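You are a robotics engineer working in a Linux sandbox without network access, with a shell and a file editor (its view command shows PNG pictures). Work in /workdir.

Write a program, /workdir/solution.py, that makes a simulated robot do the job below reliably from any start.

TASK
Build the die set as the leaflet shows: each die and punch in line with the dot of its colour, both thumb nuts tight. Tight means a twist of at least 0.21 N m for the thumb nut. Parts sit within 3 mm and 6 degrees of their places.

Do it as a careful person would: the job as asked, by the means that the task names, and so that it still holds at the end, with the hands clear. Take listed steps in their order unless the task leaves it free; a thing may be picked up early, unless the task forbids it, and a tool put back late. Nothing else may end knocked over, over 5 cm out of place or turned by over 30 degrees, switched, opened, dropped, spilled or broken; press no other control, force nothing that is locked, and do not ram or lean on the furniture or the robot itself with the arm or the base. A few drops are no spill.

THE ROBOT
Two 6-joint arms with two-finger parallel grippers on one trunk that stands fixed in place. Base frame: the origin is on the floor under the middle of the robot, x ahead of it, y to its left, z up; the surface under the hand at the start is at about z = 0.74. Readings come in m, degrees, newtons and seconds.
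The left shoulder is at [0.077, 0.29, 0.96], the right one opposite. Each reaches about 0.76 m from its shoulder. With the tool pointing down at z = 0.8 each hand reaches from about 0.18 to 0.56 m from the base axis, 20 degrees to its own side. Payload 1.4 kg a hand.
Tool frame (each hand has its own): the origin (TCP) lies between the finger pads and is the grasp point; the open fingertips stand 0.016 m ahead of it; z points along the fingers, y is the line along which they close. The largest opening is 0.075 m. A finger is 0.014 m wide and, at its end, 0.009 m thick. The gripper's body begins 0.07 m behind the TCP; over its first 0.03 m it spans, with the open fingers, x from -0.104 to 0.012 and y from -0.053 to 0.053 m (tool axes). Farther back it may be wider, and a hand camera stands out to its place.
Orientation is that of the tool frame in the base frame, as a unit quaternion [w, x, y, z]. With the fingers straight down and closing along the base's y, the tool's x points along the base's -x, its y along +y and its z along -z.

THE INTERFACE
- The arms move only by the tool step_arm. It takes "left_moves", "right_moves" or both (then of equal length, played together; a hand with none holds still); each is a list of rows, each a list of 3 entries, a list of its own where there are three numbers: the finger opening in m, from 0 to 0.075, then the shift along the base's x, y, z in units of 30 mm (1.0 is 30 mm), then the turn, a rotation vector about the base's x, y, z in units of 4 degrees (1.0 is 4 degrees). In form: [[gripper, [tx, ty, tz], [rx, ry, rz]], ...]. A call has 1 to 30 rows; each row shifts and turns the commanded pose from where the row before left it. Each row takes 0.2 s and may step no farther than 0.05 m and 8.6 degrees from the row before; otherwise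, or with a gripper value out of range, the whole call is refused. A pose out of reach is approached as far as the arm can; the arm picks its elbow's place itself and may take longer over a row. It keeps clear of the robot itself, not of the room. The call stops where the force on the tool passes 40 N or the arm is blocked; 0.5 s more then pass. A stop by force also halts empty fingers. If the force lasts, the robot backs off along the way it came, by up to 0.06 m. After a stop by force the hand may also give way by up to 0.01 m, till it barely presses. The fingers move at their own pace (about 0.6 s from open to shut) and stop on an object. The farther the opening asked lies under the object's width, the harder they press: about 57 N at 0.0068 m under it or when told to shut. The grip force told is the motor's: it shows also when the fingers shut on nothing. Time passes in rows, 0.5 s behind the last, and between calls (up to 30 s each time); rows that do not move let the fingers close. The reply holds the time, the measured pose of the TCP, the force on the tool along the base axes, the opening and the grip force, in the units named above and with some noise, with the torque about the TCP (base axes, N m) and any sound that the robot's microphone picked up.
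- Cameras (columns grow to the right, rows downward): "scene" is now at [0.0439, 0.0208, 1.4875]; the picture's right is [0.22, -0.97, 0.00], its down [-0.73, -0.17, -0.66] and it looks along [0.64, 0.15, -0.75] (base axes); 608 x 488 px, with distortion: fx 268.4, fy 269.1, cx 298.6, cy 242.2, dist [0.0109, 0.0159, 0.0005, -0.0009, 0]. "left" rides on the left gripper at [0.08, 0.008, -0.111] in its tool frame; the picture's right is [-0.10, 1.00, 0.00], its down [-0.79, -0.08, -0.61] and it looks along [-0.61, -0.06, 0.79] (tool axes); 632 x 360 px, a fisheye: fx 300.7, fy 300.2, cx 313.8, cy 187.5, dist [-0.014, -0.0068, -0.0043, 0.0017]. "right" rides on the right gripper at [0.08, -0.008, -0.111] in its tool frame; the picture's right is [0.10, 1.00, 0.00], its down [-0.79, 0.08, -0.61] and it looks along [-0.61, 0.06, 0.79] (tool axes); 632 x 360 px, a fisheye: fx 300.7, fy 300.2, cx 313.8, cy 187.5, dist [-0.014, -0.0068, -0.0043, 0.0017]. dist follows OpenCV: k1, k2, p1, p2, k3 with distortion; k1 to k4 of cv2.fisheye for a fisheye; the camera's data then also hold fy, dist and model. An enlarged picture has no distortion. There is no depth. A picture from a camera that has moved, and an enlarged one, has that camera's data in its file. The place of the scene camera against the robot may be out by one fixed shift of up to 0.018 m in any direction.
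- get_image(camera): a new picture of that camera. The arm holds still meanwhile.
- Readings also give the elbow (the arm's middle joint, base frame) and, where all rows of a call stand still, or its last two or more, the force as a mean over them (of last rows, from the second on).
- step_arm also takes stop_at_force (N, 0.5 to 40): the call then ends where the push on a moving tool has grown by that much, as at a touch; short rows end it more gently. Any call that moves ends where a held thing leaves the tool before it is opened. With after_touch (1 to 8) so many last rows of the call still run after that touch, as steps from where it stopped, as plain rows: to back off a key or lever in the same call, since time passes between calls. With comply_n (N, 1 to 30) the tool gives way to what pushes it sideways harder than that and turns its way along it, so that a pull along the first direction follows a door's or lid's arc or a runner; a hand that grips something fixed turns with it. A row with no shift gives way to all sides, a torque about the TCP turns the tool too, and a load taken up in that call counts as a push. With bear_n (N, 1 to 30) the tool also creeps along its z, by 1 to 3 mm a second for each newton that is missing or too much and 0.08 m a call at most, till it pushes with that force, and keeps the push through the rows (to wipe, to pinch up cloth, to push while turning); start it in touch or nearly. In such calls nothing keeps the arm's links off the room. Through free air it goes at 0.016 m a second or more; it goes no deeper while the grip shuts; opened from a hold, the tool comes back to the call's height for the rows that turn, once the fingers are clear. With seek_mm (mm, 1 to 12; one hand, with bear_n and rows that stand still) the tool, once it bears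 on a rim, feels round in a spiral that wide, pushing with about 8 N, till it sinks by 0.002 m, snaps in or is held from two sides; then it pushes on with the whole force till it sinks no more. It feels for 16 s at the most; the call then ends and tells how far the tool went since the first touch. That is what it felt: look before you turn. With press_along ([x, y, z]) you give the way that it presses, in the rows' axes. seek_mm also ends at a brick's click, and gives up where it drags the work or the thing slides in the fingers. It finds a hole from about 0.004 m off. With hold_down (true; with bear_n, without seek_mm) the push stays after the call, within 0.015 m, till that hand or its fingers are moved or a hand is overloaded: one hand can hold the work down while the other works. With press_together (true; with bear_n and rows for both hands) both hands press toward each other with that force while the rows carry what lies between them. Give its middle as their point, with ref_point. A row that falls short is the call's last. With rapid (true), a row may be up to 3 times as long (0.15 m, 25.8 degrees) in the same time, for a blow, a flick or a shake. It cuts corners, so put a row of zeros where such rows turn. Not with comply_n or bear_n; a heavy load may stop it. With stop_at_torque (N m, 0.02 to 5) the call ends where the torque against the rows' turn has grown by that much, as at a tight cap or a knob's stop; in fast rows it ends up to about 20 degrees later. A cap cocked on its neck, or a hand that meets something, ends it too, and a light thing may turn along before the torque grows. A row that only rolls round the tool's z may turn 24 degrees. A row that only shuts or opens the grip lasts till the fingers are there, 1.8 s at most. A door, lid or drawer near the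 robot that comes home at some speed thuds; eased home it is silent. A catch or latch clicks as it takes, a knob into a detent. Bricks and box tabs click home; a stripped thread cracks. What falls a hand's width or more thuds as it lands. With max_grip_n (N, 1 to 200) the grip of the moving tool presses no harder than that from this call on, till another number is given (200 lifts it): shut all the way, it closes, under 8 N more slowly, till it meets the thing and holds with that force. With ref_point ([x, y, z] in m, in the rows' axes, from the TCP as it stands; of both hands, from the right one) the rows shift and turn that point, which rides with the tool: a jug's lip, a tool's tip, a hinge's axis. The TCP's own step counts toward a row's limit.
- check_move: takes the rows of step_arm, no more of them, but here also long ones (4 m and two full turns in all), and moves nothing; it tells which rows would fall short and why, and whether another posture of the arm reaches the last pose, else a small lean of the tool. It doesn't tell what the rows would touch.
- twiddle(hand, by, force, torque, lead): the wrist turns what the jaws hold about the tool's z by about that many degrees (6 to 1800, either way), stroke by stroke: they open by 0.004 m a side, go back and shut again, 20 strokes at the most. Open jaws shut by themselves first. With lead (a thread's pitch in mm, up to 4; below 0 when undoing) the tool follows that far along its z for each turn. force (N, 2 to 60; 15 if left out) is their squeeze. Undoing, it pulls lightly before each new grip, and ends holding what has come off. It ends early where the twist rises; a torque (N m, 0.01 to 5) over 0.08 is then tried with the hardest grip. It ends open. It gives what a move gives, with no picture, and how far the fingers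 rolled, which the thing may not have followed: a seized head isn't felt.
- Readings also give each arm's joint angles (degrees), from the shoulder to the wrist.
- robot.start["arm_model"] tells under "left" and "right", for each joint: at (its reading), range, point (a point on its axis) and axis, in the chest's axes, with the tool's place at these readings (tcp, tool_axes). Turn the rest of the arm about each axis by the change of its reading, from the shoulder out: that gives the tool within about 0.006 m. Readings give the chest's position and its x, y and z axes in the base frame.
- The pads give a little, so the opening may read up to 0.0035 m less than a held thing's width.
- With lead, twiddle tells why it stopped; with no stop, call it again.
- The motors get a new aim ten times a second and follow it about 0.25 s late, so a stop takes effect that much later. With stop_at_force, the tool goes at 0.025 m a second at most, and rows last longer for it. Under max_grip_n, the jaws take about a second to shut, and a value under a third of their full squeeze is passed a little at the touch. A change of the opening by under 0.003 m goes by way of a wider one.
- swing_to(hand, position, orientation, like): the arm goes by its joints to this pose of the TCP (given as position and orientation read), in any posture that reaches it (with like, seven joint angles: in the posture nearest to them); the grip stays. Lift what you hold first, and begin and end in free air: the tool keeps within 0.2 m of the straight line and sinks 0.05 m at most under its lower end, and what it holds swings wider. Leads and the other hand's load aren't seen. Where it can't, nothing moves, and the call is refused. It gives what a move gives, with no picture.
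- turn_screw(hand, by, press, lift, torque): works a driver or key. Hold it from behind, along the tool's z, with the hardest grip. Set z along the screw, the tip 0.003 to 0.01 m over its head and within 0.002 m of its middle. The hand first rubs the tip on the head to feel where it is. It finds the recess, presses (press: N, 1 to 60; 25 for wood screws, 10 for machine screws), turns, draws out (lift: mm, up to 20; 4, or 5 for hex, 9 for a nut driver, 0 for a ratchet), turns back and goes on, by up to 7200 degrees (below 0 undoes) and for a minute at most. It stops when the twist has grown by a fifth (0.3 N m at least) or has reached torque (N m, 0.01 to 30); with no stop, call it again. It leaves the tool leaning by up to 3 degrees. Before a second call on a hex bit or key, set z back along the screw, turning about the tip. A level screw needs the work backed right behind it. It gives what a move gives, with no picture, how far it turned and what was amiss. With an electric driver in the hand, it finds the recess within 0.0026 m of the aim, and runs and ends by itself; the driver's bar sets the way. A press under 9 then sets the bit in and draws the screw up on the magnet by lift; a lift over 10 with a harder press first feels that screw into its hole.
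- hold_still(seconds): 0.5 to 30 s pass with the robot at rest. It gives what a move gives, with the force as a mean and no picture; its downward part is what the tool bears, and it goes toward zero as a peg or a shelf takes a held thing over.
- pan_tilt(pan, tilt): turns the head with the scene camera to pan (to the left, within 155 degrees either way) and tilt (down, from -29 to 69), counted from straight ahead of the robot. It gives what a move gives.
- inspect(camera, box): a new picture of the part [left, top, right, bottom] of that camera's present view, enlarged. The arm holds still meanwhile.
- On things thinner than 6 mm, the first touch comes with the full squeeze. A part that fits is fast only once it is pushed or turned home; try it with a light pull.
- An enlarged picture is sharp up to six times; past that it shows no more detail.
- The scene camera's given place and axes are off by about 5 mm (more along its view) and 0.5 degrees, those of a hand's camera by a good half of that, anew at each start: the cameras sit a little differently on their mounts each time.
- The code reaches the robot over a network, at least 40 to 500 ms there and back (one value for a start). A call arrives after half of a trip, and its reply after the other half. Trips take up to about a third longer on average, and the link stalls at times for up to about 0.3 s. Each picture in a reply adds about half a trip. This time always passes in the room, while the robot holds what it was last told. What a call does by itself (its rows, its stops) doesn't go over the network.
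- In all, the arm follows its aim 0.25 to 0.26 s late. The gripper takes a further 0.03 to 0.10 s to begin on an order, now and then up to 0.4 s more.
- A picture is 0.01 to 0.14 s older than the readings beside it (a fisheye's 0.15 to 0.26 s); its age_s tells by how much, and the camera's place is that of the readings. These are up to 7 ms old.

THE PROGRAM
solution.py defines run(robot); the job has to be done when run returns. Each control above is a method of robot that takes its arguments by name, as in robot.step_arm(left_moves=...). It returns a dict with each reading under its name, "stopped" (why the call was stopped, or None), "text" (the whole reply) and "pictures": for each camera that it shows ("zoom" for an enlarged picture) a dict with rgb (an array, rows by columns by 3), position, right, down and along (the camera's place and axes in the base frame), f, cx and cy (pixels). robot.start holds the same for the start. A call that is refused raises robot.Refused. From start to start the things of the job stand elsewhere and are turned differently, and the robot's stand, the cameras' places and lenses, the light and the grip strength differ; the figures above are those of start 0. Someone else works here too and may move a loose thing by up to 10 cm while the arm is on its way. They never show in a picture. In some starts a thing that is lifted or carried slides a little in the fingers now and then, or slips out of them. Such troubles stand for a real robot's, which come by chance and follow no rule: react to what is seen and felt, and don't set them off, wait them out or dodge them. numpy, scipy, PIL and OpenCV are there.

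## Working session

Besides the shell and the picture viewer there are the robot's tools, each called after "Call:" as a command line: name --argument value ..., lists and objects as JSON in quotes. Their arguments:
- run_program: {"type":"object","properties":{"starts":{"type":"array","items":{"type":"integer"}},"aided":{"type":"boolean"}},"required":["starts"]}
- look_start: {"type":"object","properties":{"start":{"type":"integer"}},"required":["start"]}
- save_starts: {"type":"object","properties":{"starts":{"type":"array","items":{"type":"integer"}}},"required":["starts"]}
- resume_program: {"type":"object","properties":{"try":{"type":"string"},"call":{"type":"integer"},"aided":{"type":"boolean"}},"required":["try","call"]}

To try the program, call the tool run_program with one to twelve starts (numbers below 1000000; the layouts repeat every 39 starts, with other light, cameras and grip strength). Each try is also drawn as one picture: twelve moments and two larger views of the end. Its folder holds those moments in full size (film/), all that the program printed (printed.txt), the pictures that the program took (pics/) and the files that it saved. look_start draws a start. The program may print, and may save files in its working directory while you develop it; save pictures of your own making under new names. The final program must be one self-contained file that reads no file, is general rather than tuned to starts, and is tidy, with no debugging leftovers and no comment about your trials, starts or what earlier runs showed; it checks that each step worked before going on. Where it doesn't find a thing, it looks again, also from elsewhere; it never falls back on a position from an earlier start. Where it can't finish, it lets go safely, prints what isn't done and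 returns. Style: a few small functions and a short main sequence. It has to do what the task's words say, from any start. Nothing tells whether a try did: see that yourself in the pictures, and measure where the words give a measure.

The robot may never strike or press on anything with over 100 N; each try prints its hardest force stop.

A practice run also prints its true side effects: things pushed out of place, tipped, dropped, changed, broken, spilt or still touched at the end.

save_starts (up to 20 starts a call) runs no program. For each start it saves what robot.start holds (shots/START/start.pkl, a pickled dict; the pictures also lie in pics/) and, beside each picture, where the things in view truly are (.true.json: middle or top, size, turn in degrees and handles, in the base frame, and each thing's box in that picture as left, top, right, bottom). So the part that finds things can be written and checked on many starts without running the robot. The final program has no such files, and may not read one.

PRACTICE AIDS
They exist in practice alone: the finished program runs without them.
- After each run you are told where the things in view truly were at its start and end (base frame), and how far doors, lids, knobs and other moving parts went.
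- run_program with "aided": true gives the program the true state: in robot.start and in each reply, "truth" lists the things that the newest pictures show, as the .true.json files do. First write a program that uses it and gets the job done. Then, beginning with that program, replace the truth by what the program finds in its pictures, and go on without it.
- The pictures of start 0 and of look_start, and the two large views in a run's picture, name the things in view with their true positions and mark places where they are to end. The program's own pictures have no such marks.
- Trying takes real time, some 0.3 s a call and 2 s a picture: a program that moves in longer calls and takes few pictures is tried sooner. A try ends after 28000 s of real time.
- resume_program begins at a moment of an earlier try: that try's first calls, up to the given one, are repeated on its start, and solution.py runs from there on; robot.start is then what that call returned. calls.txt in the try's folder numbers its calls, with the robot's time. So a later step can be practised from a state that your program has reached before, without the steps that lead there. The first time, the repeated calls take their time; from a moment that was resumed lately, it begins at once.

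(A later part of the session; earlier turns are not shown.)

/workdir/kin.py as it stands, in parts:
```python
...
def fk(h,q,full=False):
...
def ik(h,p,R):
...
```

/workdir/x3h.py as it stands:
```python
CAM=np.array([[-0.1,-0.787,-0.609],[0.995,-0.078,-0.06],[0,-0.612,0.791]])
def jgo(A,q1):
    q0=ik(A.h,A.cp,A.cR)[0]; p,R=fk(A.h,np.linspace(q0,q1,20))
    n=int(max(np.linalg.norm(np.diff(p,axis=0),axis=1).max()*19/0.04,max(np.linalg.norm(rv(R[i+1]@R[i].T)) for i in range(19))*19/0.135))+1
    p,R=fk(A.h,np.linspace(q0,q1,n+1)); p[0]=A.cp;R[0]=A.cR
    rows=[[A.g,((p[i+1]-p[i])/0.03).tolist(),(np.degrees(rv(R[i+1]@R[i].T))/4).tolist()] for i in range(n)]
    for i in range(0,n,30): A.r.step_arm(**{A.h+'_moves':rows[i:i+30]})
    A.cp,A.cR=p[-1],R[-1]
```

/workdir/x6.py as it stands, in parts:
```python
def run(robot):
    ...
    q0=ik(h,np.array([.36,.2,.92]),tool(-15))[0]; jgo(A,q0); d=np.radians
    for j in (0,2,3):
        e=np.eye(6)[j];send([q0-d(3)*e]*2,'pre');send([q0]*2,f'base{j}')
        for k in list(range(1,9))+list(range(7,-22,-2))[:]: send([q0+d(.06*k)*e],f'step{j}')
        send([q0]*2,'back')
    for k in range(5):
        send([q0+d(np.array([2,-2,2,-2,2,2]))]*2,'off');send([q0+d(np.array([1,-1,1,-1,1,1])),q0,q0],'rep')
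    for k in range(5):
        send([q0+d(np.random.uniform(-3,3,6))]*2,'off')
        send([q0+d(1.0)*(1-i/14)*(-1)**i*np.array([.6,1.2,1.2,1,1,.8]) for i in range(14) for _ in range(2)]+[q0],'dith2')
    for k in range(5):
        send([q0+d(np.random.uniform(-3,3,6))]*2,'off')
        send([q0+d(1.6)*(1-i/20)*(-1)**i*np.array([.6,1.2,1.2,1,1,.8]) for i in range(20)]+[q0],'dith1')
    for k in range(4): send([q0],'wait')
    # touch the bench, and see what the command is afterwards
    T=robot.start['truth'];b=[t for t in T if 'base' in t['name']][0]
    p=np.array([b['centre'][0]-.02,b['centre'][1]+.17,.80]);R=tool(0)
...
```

Call:
run_program --starts '[0,9]' --aided true

```text
start 0: the program crashed; ended at 116 s after 101 calls; force stops 0; side effects: none; picture: runs/009_start0/film.png
truly, at the start (base frame, m): die set base middle [0.438, 0.145, 0.804], turned -70.0 degrees; green die middle [0.385, -0.012, 0.752], turned 67.0 degrees; green punch middle [0.537, -0.145, 0.777], turned -102.0 degrees; red die middle [0.502, -0.097, 0.798], turned -102.0 degrees; red punch middle [0.52, -0.223, 0.777], turned -102.0 degrees; yellow die middle [0.477, -0.214, 0.798], turned -102.0 degrees; yellow punch middle [0.545, -0.106, 0.777], turned -102.0 degrees; blue die middle [0.647, -0.099, 0.752], turned -85.0 degrees; blue punch middle [0.528, -0.184, 0.777], turned -102.0 degrees; black stripper plate middle [0.498, 0.553, 0.756], turned -88.0 degrees; silver punch plate middle [0.574, 0.555, 0.757], turned -88.0 degrees; orange top plate middle [0.416, 0.6, 0.758], turned 86.0 degrees; bronze spacer middle [0.721, -0.112, 0.748], turned 26.0 degrees; purple spring middle [0.505, -0.307, 0.756], turned -63.0 degrees; bronze spacer middle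 [0.646, -0.244, 0.748], turned -6.0 degrees; purple spring middle [0.494, -0.017, 0.756], turned 74.0 degrees
truly, at the end (base frame, m): die set base middle [0.438, 0.145, 0.804], turned -70.0 degrees; green die middle [0.385, -0.012, 0.752], turned 67.0 degrees; green punch middle [0.537, -0.145, 0.777], turned -102.0 degrees; red die middle [0.502, -0.097, 0.798], turned -102.0 degrees; red punch middle [0.52, -0.223, 0.777], turned -102.0 degrees; yellow die middle [0.477, -0.214, 0.798], turned -102.0 degrees; yellow punch middle [0.545, -0.106, 0.777], turned -102.0 degrees; blue die middle [0.647, -0.099, 0.752], turned -85.0 degrees; blue punch middle [0.528, -0.184, 0.777], turned -102.0 degrees; black stripper plate middle [0.498, 0.553, 0.756], turned -88.0 degrees; silver punch plate middle [0.574, 0.555, 0.757], turned -88.0 degrees; orange top plate middle [0.416, 0.6, 0.758], turned 86.0 degrees; bronze spacer middle [0.721, -0.112, 0.748], turned 26.0 degrees; purple spring middle [0.505, -0.307, 0.756], turned -63.0 degrees; bronze spacer middle [0.646, -0.244, 0.748], turned -6.0 degrees; purple spring middle [0.494, -0.017, 0.756], turned 74.0 degrees
Traceback (most recent call last):
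  File "solution.py", line 98, in run
    send([q0+d(1.6)*(1-i/20)*(-1)**i*np.array([.6,1.2,1.2,1,1,.8]) for i in range(20)]+[q0],'dith1')
    ~~~~^^^^^^^^^^^^^^^^^^^^^^^^^^^^^^^^^^^^^^^^^^^^^^^^^^^^^^^^^^^^^^^^^^^^^^^^^^^^^^^^^^^^^^^^^^^^
  File "solution.py", line 84, in send
    r=rob.step_arm(left_moves=rows,**k);A.cp,A.cR=cp,cR
  File "solution.py", line 15, in f
    t=time.time(); r=getattr(s.robot,n)(**k); r['wall']=time.time()-t
                     ~~~~~~~~~~~~~~~~~~^^^^^
Refused: row 1 steps farther than a row can; nothing moved

start 9: the program crashed; ended at 108 s after 99 calls; force stops 0; side effects: none; picture: runs/009_start9/film.png
truly, at the start (base frame, m): die set base middle [0.388, 0.068, 0.804], turned -84.0 degrees; green die middle [0.311, -0.382, 0.752], turned 158.0 degrees; green punch middle [0.475, -0.188, 0.777], turned -91.0 degrees; red die middle [0.432, -0.147, 0.798], turned -91.0 degrees; red punch middle [0.474, -0.268, 0.777], turned -91.0 degrees; yellow die middle [0.43, -0.267, 0.798], turned -91.0 degrees; yellow punch middle [0.476, -0.148, 0.777], turned -91.0 degrees; blue die middle [0.352, -0.241, 0.752], turned -159.0 degrees; blue punch middle [0.474, -0.228, 0.777], turned -91.0 degrees; black stripper plate middle [0.468, 0.456, 0.756], turned -102.0 degrees; silver punch plate middle [0.542, 0.44, 0.757], turned -102.0 degrees; orange top plate middle [0.317, 0.265, 0.746], turned -107.0 degrees; bronze spacer middle [0.296, 0.116, 0.748], turned 34.0 degrees; purple spring middle [0.634, -0.305, 0.756], turned 144.0 degrees; bronze spacer middle [0.374, -0.078, 0.748], turned 132.0 degrees; purple spring middle [0.309, -0.245, 0.756], turned 19.0 degrees
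truly, at the end (base frame, m): die set base middle [0.388, 0.068, 0.804], turned -84.0 degrees; green die middle [0.311, -0.382, 0.752], turned 158.0 degrees; green punch middle [0.475, -0.188, 0.777], turned -91.0 degrees; red die middle [0.432, -0.147, 0.798], turned -91.0 degrees; red punch middle [0.474, -0.268, 0.777], turned -91.0 degrees; yellow die middle [0.43, -0.267, 0.798], turned -91.0 degrees; yellow punch middle [0.476, -0.148, 0.777], turned -91.0 degrees; blue die middle [0.352, -0.241, 0.752], turned -159.0 degrees; blue punch middle [0.474, -0.228, 0.777], turned -91.0 degrees; black stripper plate middle [0.468, 0.456, 0.756], turned -102.0 degrees; silver punch plate middle [0.542, 0.44, 0.757], turned -102.0 degrees; orange top plate middle [0.317, 0.265, 0.746], turned -107.0 degrees; bronze spacer middle [0.296, 0.116, 0.748], turned 34.0 degrees; purple spring middle [0.634, -0.305, 0.756], turned 144.0 degrees; bronze spacer middle [0.374, -0.078, 0.748], turned 132.0 degrees; purple spring middle [0.309, -0.245, 0.756], turned 19.0 degrees
Traceback (most recent call last):
  File "solution.py", line 95, in run
    send([q0+d(1.0)*(1-i/14)*(-1)**i*np.array([.6,1.2,1.2,1,1,.8]) for i in range(14) for _ in range(2)]+[q0],'dith2')
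    ~~~~^^^^^^^^^^^^^^^^^^^^^^^^^^^^^^^^^^^^^^^^^^^^^^^^^^^^^^^^^^^^^^^^^^^^^^^^^^^^^^^^^^^^^^^^^^^^^^^^^^^^^^^^^^^^^^
  File "solution.py", line 84, in send
    r=rob.step_arm(left_moves=rows,**k);A.cp,A.cR=cp,cR
  File "solution.py", line 15, in f
    t=time.time(); r=getattr(s.robot,n)(**k); r['wall']=time.time()-t
                     ~~~~~~~~~~~~~~~~~~^^^^^
Refused: row 1 steps farther than a row can; nothing moved
```

```bash
cd /workdir && sed -i "s/send(\[q0+d(np.random.uniform(-3,3,6))\]\*2,'off')/send([q0+d(np.random.uniform(-1.3,1.3,6))]*2,'off')/; s/d(1.6)\*(1-i\/20)/d(1.3)*(1-i\/20)/; s/^    # touch the bench.*/    pickle.dump(out,open('out.pkl','wb'))/" x6.py && cat xlib.py kin.py x3h.py x6.py > solution.py
```

```text
(no output)
```

Call:
run_program --starts '[9]' --aided true

```text
start 9: the program crashed; ended at 116 s after 101 calls; force stops 0; side effects: none; picture: runs/010_start9/film.png
truly, at the start (base frame, m): die set base middle [0.388, 0.068, 0.804], turned -84.0 degrees; green die middle [0.311, -0.382, 0.752], turned 158.0 degrees; green punch middle [0.475, -0.188, 0.777], turned -91.0 degrees; red die middle [0.432, -0.147, 0.798], turned -91.0 degrees; red punch middle [0.474, -0.268, 0.777], turned -91.0 degrees; yellow die middle [0.43, -0.267, 0.798], turned -91.0 degrees; yellow punch middle [0.476, -0.148, 0.777], turned -91.0 degrees; blue die middle [0.352, -0.241, 0.752], turned -159.0 degrees; blue punch middle [0.474, -0.228, 0.777], turned -91.0 degrees; black stripper plate middle [0.468, 0.456, 0.756], turned -102.0 degrees; silver punch plate middle [0.542, 0.44, 0.757], turned -102.0 degrees; orange top plate middle [0.317, 0.265, 0.746], turned -107.0 degrees; bronze spacer middle [0.296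, 0.116, 0.748], turned 34.0 degrees; purple spring middle [0.634, -0.305, 0.756], turned 144.0 degrees; bronze spacer middle [0.374, -0.078, 0.748], turned 132.0 degrees; purple spring middle [0.309, -0.245, 0.756], turned 19.0 degrees
truly, at the end (base frame, m): die set base middle [0.388, 0.068, 0.804], turned -84.0 degrees; green die middle [0.311, -0.382, 0.752], turned 158.0 degrees; green punch middle [0.475, -0.188, 0.777], turned -91.0 degrees; red die middle [0.432, -0.147, 0.798], turned -91.0 degrees; red punch middle [0.474, -0.268, 0.777], turned -91.0 degrees; yellow die middle [0.43, -0.267, 0.798], turned -91.0 degrees; yellow punch middle [0.476, -0.148, 0.777], turned -91.0 degrees; blue die middle [0.352, -0.241, 0.752], turned -159.0 degrees; blue punch middle [0.474, -0.228, 0.777], turned -91.0 degrees; black stripper plate middle [0.468, 0.456, 0.756], turned -102.0 degrees; silver punch plate middle [0.542, 0.44, 0.757], turned -102.0 degrees; orange top plate middle [0.317, 0.265, 0.746], turned -107.0 degrees; bronze spacer middle [0.296, 0.116, 0.748], turned 34.0 degrees; purple spring middle [0.634, -0.305, 0.756], turned 144.0 degrees; bronze spacer middle [0.374, -0.078, 0.748], turned 132.0 degrees; purple spring middle [0.309, -0.245, 0.756], turned 19.0 degrees
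Traceback (most recent call last):
  File "solution.py", line 98, in run
    send([q0+d(1.3)*(1-i/20)*(-1)**i*np.array([.6,1.2,1.2,1,1,.8]) for i in range(20)]+[q0],'dith1')
    ~~~~^^^^^^^^^^^^^^^^^^^^^^^^^^^^^^^^^^^^^^^^^^^^^^^^^^^^^^^^^^^^^^^^^^^^^^^^^^^^^^^^^^^^^^^^^^^^
  File "solution.py", line 84, in send
    r=rob.step_arm(left_moves=rows,**k);A.cp,A.cR=cp,cR
  File "solution.py", line 15, in f
    t=time.time(); r=getattr(s.robot,n)(**k); r['wall']=time.time()-t
                     ~~~~~~~~~~~~~~~~~~^^^^^
Refused: row 2 steps farther than a row can; nothing moved
```

```bash
cd /workdir && sed -i "s/\[.6,1.2,1.2,1,1,.8\]/[.6,1.2,-1.2,1,1,.8]/g" x6.py && cat xlib.py kin.py x3h.py x6.py > solution.py
```

```text
(no output)
```

Call:
run_program --starts '[9]' --aided true

```text
start 9: the program ran to its end; ended at 176 s after 133 calls; force stops 0; side effects: none; picture: runs/011_start9/film.png
truly, at the start (base frame, m): die set base middle [0.388, 0.068, 0.804], turned -84.0 degrees; green die middle [0.311, -0.382, 0.752], turned 158.0 degrees; green punch middle [0.475, -0.188, 0.777], turned -91.0 degrees; red die middle [0.432, -0.147, 0.798], turned -91.0 degrees; red punch middle [0.474, -0.268, 0.777], turned -91.0 degrees; yellow die middle [0.43, -0.267, 0.798], turned -91.0 degrees; yellow punch middle [0.476, -0.148, 0.777], turned -91.0 degrees; blue die middle [0.352, -0.241, 0.752], turned -159.0 degrees; blue punch middle [0.474, -0.228, 0.777], turned -91.0 degrees; black stripper plate middle [0.468, 0.456, 0.756], turned -102.0 degrees; silver punch plate middle [0.542, 0.44, 0.757], turned -102.0 degrees; orange top plate middle [0.317, 0.265, 0.746], turned -107.0 degrees; bronze spacer middle [0.296, 0.116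, 0.748], turned 34.0 degrees; purple spring middle [0.634, -0.305, 0.756], turned 144.0 degrees; bronze spacer middle [0.374, -0.078, 0.748], turned 132.0 degrees; purple spring middle [0.309, -0.245, 0.756], turned 19.0 degrees
truly, at the end (base frame, m): die set base middle [0.388, 0.068, 0.804], turned -84.0 degrees; green die middle [0.311, -0.382, 0.752], turned 158.0 degrees; green punch middle [0.475, -0.188, 0.777], turned -91.0 degrees; red die middle [0.432, -0.147, 0.798], turned -91.0 degrees; red punch middle [0.474, -0.268, 0.777], turned -91.0 degrees; yellow die middle [0.43, -0.267, 0.798], turned -91.0 degrees; yellow punch middle [0.476, -0.148, 0.777], turned -91.0 degrees; blue die middle [0.352, -0.241, 0.752], turned -159.0 degrees; blue punch middle [0.474, -0.228, 0.777], turned -91.0 degrees; black stripper plate middle [0.468, 0.456, 0.756], turned -102.0 degrees; silver punch plate middle [0.542, 0.44, 0.757], turned -102.0 degrees; orange top plate middle [0.317, 0.265, 0.746], turned -107.0 degrees; bronze spacer middle [0.296, 0.116, 0.748], turned 34.0 degrees; purple spring middle [0.634, -0.305, 0.756], turned 144.0 degrees; bronze spacer middle [0.374, -0.078, 0.748], turned 132.0 degrees; purple spring middle [0.309, -0.245, 0.756], turned 19.0 degrees
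 153.1 [0.3688, 0.2353, 0.7558] [2.1, -1.3, -0.7] [0.368 0.238 0.72 ]
t: 153.1
left_position: [0.3688, 0.2353, 0.7558]
left_orientation: [-0.002, 0.002, 1.0, 0.001]
left_force: [2.1, -1.3, -0.7]
left_wrist_torque: [0.01, 0.06, -0.02]
left_width: 0.0002
left_gripper_force: 40.9
left_joint angles: [10.4, 36.8, 0.0, 111.0, 32.3, 90.0, 10.2]
left_elbow: [0.2366, 0.2667, 1.1711]
right_position: [0.2309, -0.4958, 0.9856]
right_orientation: [0.001, 0.002, 1.0, -0.006]
righ
[0.3701, 0.2356, 0.7554] [1.0, -0.4, -0.1]
[0.368, 0.2361, 0.7565] [2.0, -0.9, -1.7]
[0.3658, 0.2363, 0.7576] [1.6, -0.3, -2.2]
[0.3651, 0.2364, 0.7614] [2.6, -0.5, -2.9]
[0.364, 0.237, 0.7924] [0.3, -0.1, -2.0] [10.3, 31.6, 0.0, 109.6, 40.0, 90.0, 10.1]
12 stopped in row 14 (left hand): the force on the tool changed by as much as was asked; the commanded pose now lies on the row's line, as far along as the tool got 161.6 [0.3727, 0.2345, 0.7554] [0.4, 0.4, 1.3] [0.368 0.238 0.682]
t: 161.6
left_position: [0.3727, 0.2345, 0.7554]
left_orientation: [0.004, 0.002, 1.0, -0.001]
left_force: [0.4, 0.4, 1.3]
left_wrist_torque: [-0.01, 0.1, 0.02]
left_width: 0.0002
left_gripper_force: 41.3
left_joint angles: [10.4, 37.0, 0.0, 110.6, 31.9, 90.0, 10.2]
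left_elbow: [0.2386, 0.2673, 1.171]
right_position: [0.2309, -0.4958, 0.9856]
right_orientation: [0.001, 0.002, 1.0, -0.006]
right_fo
[0.3727, 0.2345, 0.7554] [0.2, 0.3, 1.7]
[0.3724, 0.2345, 0.7559] [2.3, -0.4, -0.3]
[0.3707, 0.2344, 0.7566] [1.9, 0.0, -2.4]
[0.3708, 0.2345, 0.7611] [1.8, -0.1, -3.1]
[0.3684, 0.235, 0.789] [-0.6, 0.6, -1.8] [10.5, 32.1, 0.0, 109.4, 38.8, 90.0, 10.2]
25 stopped in row 16 (left hand): the force on the tool changed by as much as was asked; the commanded pose now lies on the row's line, as far along as the tool got 170.9 [0.3768, 0.234, 0.7551] [1.0, 0.0, 1.8] [0.368 0.238 0.644]
t: 170.9
left_position: [0.3768, 0.234, 0.7551]
left_orientation: [0.005, 0.002, 1.0, -0.001]
left_force: [1.0, 0.0, 1.8]
left_wrist_torque: [0.02, 0.06, -0.01]
left_width: 0.0002
left_gripper_force: 41.7
left_joint angles: [10.4, 37.6, 0.0, 109.5, 32.3, 90.0, 10.2]
left_elbow: [0.2372, 0.2667, 1.1681]
right_position: [0.2309, -0.4958, 0.9856]
right_orientation: [0.001, 0.002, 1.0, -0.006]
right_f
[0.3769, 0.234, 0.7551] [1.3, -0.1, 1.9]
[0.3768, 0.2341, 0.7558] [2.2, -0.3, -0.8]
[0.3764, 0.2337, 0.7563] [3.0, -0.4, -2.4]
[0.3757, 0.2338, 0.7596] [2.4, -0.1, -2.1]
[0.3706, 0.2346, 0.7881] [-0.5, 0.2, -1.9] [10.5, 32.6, 0.0, 108.9, 38.8, 90.0, 10.2]
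```

```bash
cd /workdir && cat > t3.py <<'E'
from vlib import *
O=pickle.load(open('runs/011_start9/out.pkl','rb'));h='left'
q0=[o[1] for o in O if o[0]=='base0'][0];p0,R0=fk(h,q0)
for j in (0,2,3):
    print(j,' '.join(f"{np.degrees(o[1]-q0)[j]:.2f}:{np.degrees(ik(h,o[2],o[3])[0]-q0)[j]:.2f}" for o in O if o[0] in(f'base{j}',f'step{j}')))
    print('  mm',' '.join(f"{((o[2]-p0)*1000)[1 if j==0 else (2 if j==2 else 0)]:.1f}" for o in O if o[0] in(f'base{j}',f'step{j}')))
for o in O:
    if o[0] in('rep','dith1','dith2','wait'): print(o[0],((o[2]-p0)*1000).round(1),np.degrees(ik(h,o[2],o[3])[0]-q0).round(2),o[5])
E
python3 t3.py; head -3 runs/011_start9/printed.txt | cut -c1-400; tail -22 runs/011_start9/calls.txt | cut -c1-150 | head -5
```

```text
0 0.00:0.09 0.06:0.07 0.12:0.07 0.18:0.08 0.24:0.08 0.30:0.17 0.36:0.16 0.42:0.19 0.48:0.19 0.42:0.19 0.30:0.18 0.18:0.18 0.06:0.08 -0.06:0.01 -0.18:-0.10 -0.30:-0.15 -0.42:-0.17 -0.54:-0.20 -0.66:-0.22 -0.78:-0.38 -0.90:-0.56 -1.02:-0.58 -1.14:-0.80 -1.26:-0.80
  mm -0.0 0.1 0.1 0.1 0.1 -0.3 -0.3 -0.4 -0.4 -0.4 -0.4 -0.4 0.2 0.4 1.0 1.4 1.7 1.7 1.7 2.5 3.4 3.9 4.7 4.7
2 0.00:-0.05 0.06:-0.01 0.12:0.20 0.18:0.11 0.24:0.32 0.30:0.30 0.36:0.30 0.42:0.20 0.48:0.22 0.42:0.22 0.30:0.28 0.18:0.29 0.06:0.13 -0.06:0.16 -0.18:0.13 -0.30:0.08 -0.42:0.11 -0.54:0.12 -0.66:0.06 -0.78:0.01 -0.90:-0.39 -1.02:-0.65 -1.14:-0.70 -1.26:-0.68
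  mm 1.0 0.8 0.4 0.5 -0.3 -0.2 -0.2 -0.2 -0.3 -0.3 -0.3 -0.3 0.3 0.3 0.4 0.6 0.6 0.6 1.0 1.2 2.0 3.2 3.3 3.5
3 0.00:-0.46 0.06:-0.46 0.12:-0.46 0.18:-0.49 0.24:-0.49 0.30:-0.49 0.36:-0.43 0.42:-0.27 0.48:-0.30 0.42:-0.31 0.30:-0.34 0.18:-0.13 0.06:-0.13 -0.06:-0.09 -0.18:-0.10 -0.30:-0.09 -0.42:-0.09 -0.54:-0.40 -0.66:-0.43 -0.78:-0.42 -0.90:-0.44 -1.02:-0.87 -1.14:-0.86 -1.26:-0.73
  mm 3.6 3.6 3.4 3.3 3.3 3.3 1.0 0.5 0.5 0.6 0.6 -0.2 -0.2 0.2 0.4 0.4 0.4 2.0 1.9 2.2 1.9 3.3 3.2 3.2
rep [-0.1  0.2 -0.6] [ 0.2  -0.58  0.83 -0.86  0.47  0.13] 68.6
rep [-0.4 -0.7 -0.2] [ 0.27 -0.3   0.41 -0.4   0.29  0.21] 70.9
rep [-0.4 -0.7  1. ] [ 0.24 -0.35  0.2  -0.14  0.29  0.42] 73.2
rep [-0.1 -0.2  0.5] [ 0.15 -0.31  0.25 -0.24  0.29  0.33] 75.4
rep [-0.1 -0.3  0.6] [ 0.23 -0.6   0.57 -0.58  0.47  0.52] 77.6
dith2 [ 0.1  0.1 -2.1] [-0.03  0.31  0.09 -0.18 -0.04 -0.09] 85.0
dith2 [-1.3 -0.9 -1.6] [ 0.14  0.39 -0.06  0.23 -0.11  0.21] 92.5
dith2 [ 1.  -1.  -1.3] [ 0.08  0.42 -0.25 -0.07 -0.13 -0.21] 99.9
dith2 [-0.1 -0.7 -1.2] [ 0.08  0.06  0.19 -0.27 -0.11 -0.09] 107.3
dith2 [-0.2 -0.4 -1.8] [ 0.07  0.17  0.21 -0.26 -0.02  0.01] 114.7
dith1 [ 0.6 -1.1 -1. ] [ 0.15  0.45 -0.35  0.12 -0.04 -0.14] 120.5
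dith1 [ 0.5 -0.4 -2.4] [ 0.07  0.57 -0.16 -0.05  0.05  0.01] 126.3
dith1 [-0.4 -1.  -1.9] [ 0.14  0.28  0.1  -0.15 -0.04  0.2 ] 132.2
dith1 [ 0.5 -1.  -1.8] [ 0.06  0.44 -0.15 -0.09 -0.15  0.  ] 138.0
dith1 [-0.5 -0.7 -2.2] [ 0.15  0.48 -0.07  0.06  0.03  0.09] 143.8
wait [-0.5 -0.7 -2.2] [ 0.15  0.48 -0.07  0.06  0.03  0.09] 144.6
wait [-0.5 -0.6 -2.2] [ 0.14  0.47 -0.06  0.06  0.03  0.08] 145.4
wait [-0.5 -0.6 -2.2] [ 0.14  0.47 -0.06  0.06  0.03  0.08] 146.2
wait [-0.5 -0.6 -2.2] [ 0.14  0.47 -0.06  0.06  0.03  0.08] 147.0
before (array([-4.9,  3.5, -3.8]), array([0.1146, 0.9167, 0.3438]))
6 stopped in row 13 (left hand): the force on the tool changed by as much as was asked; the commanded pose now lies on the row's line, as far along as the tool got 153.1 [0.3688, 0.2353, 0.7558] [2.1, -1.3, -0.7] [0.368 0.238 0.72 ]
t: 153.1
112 146.2 s step_arm
113 147.0 s step_arm
114 148.0 s step_arm
115 150.0 s step_arm
116 153.1 s step_arm
```

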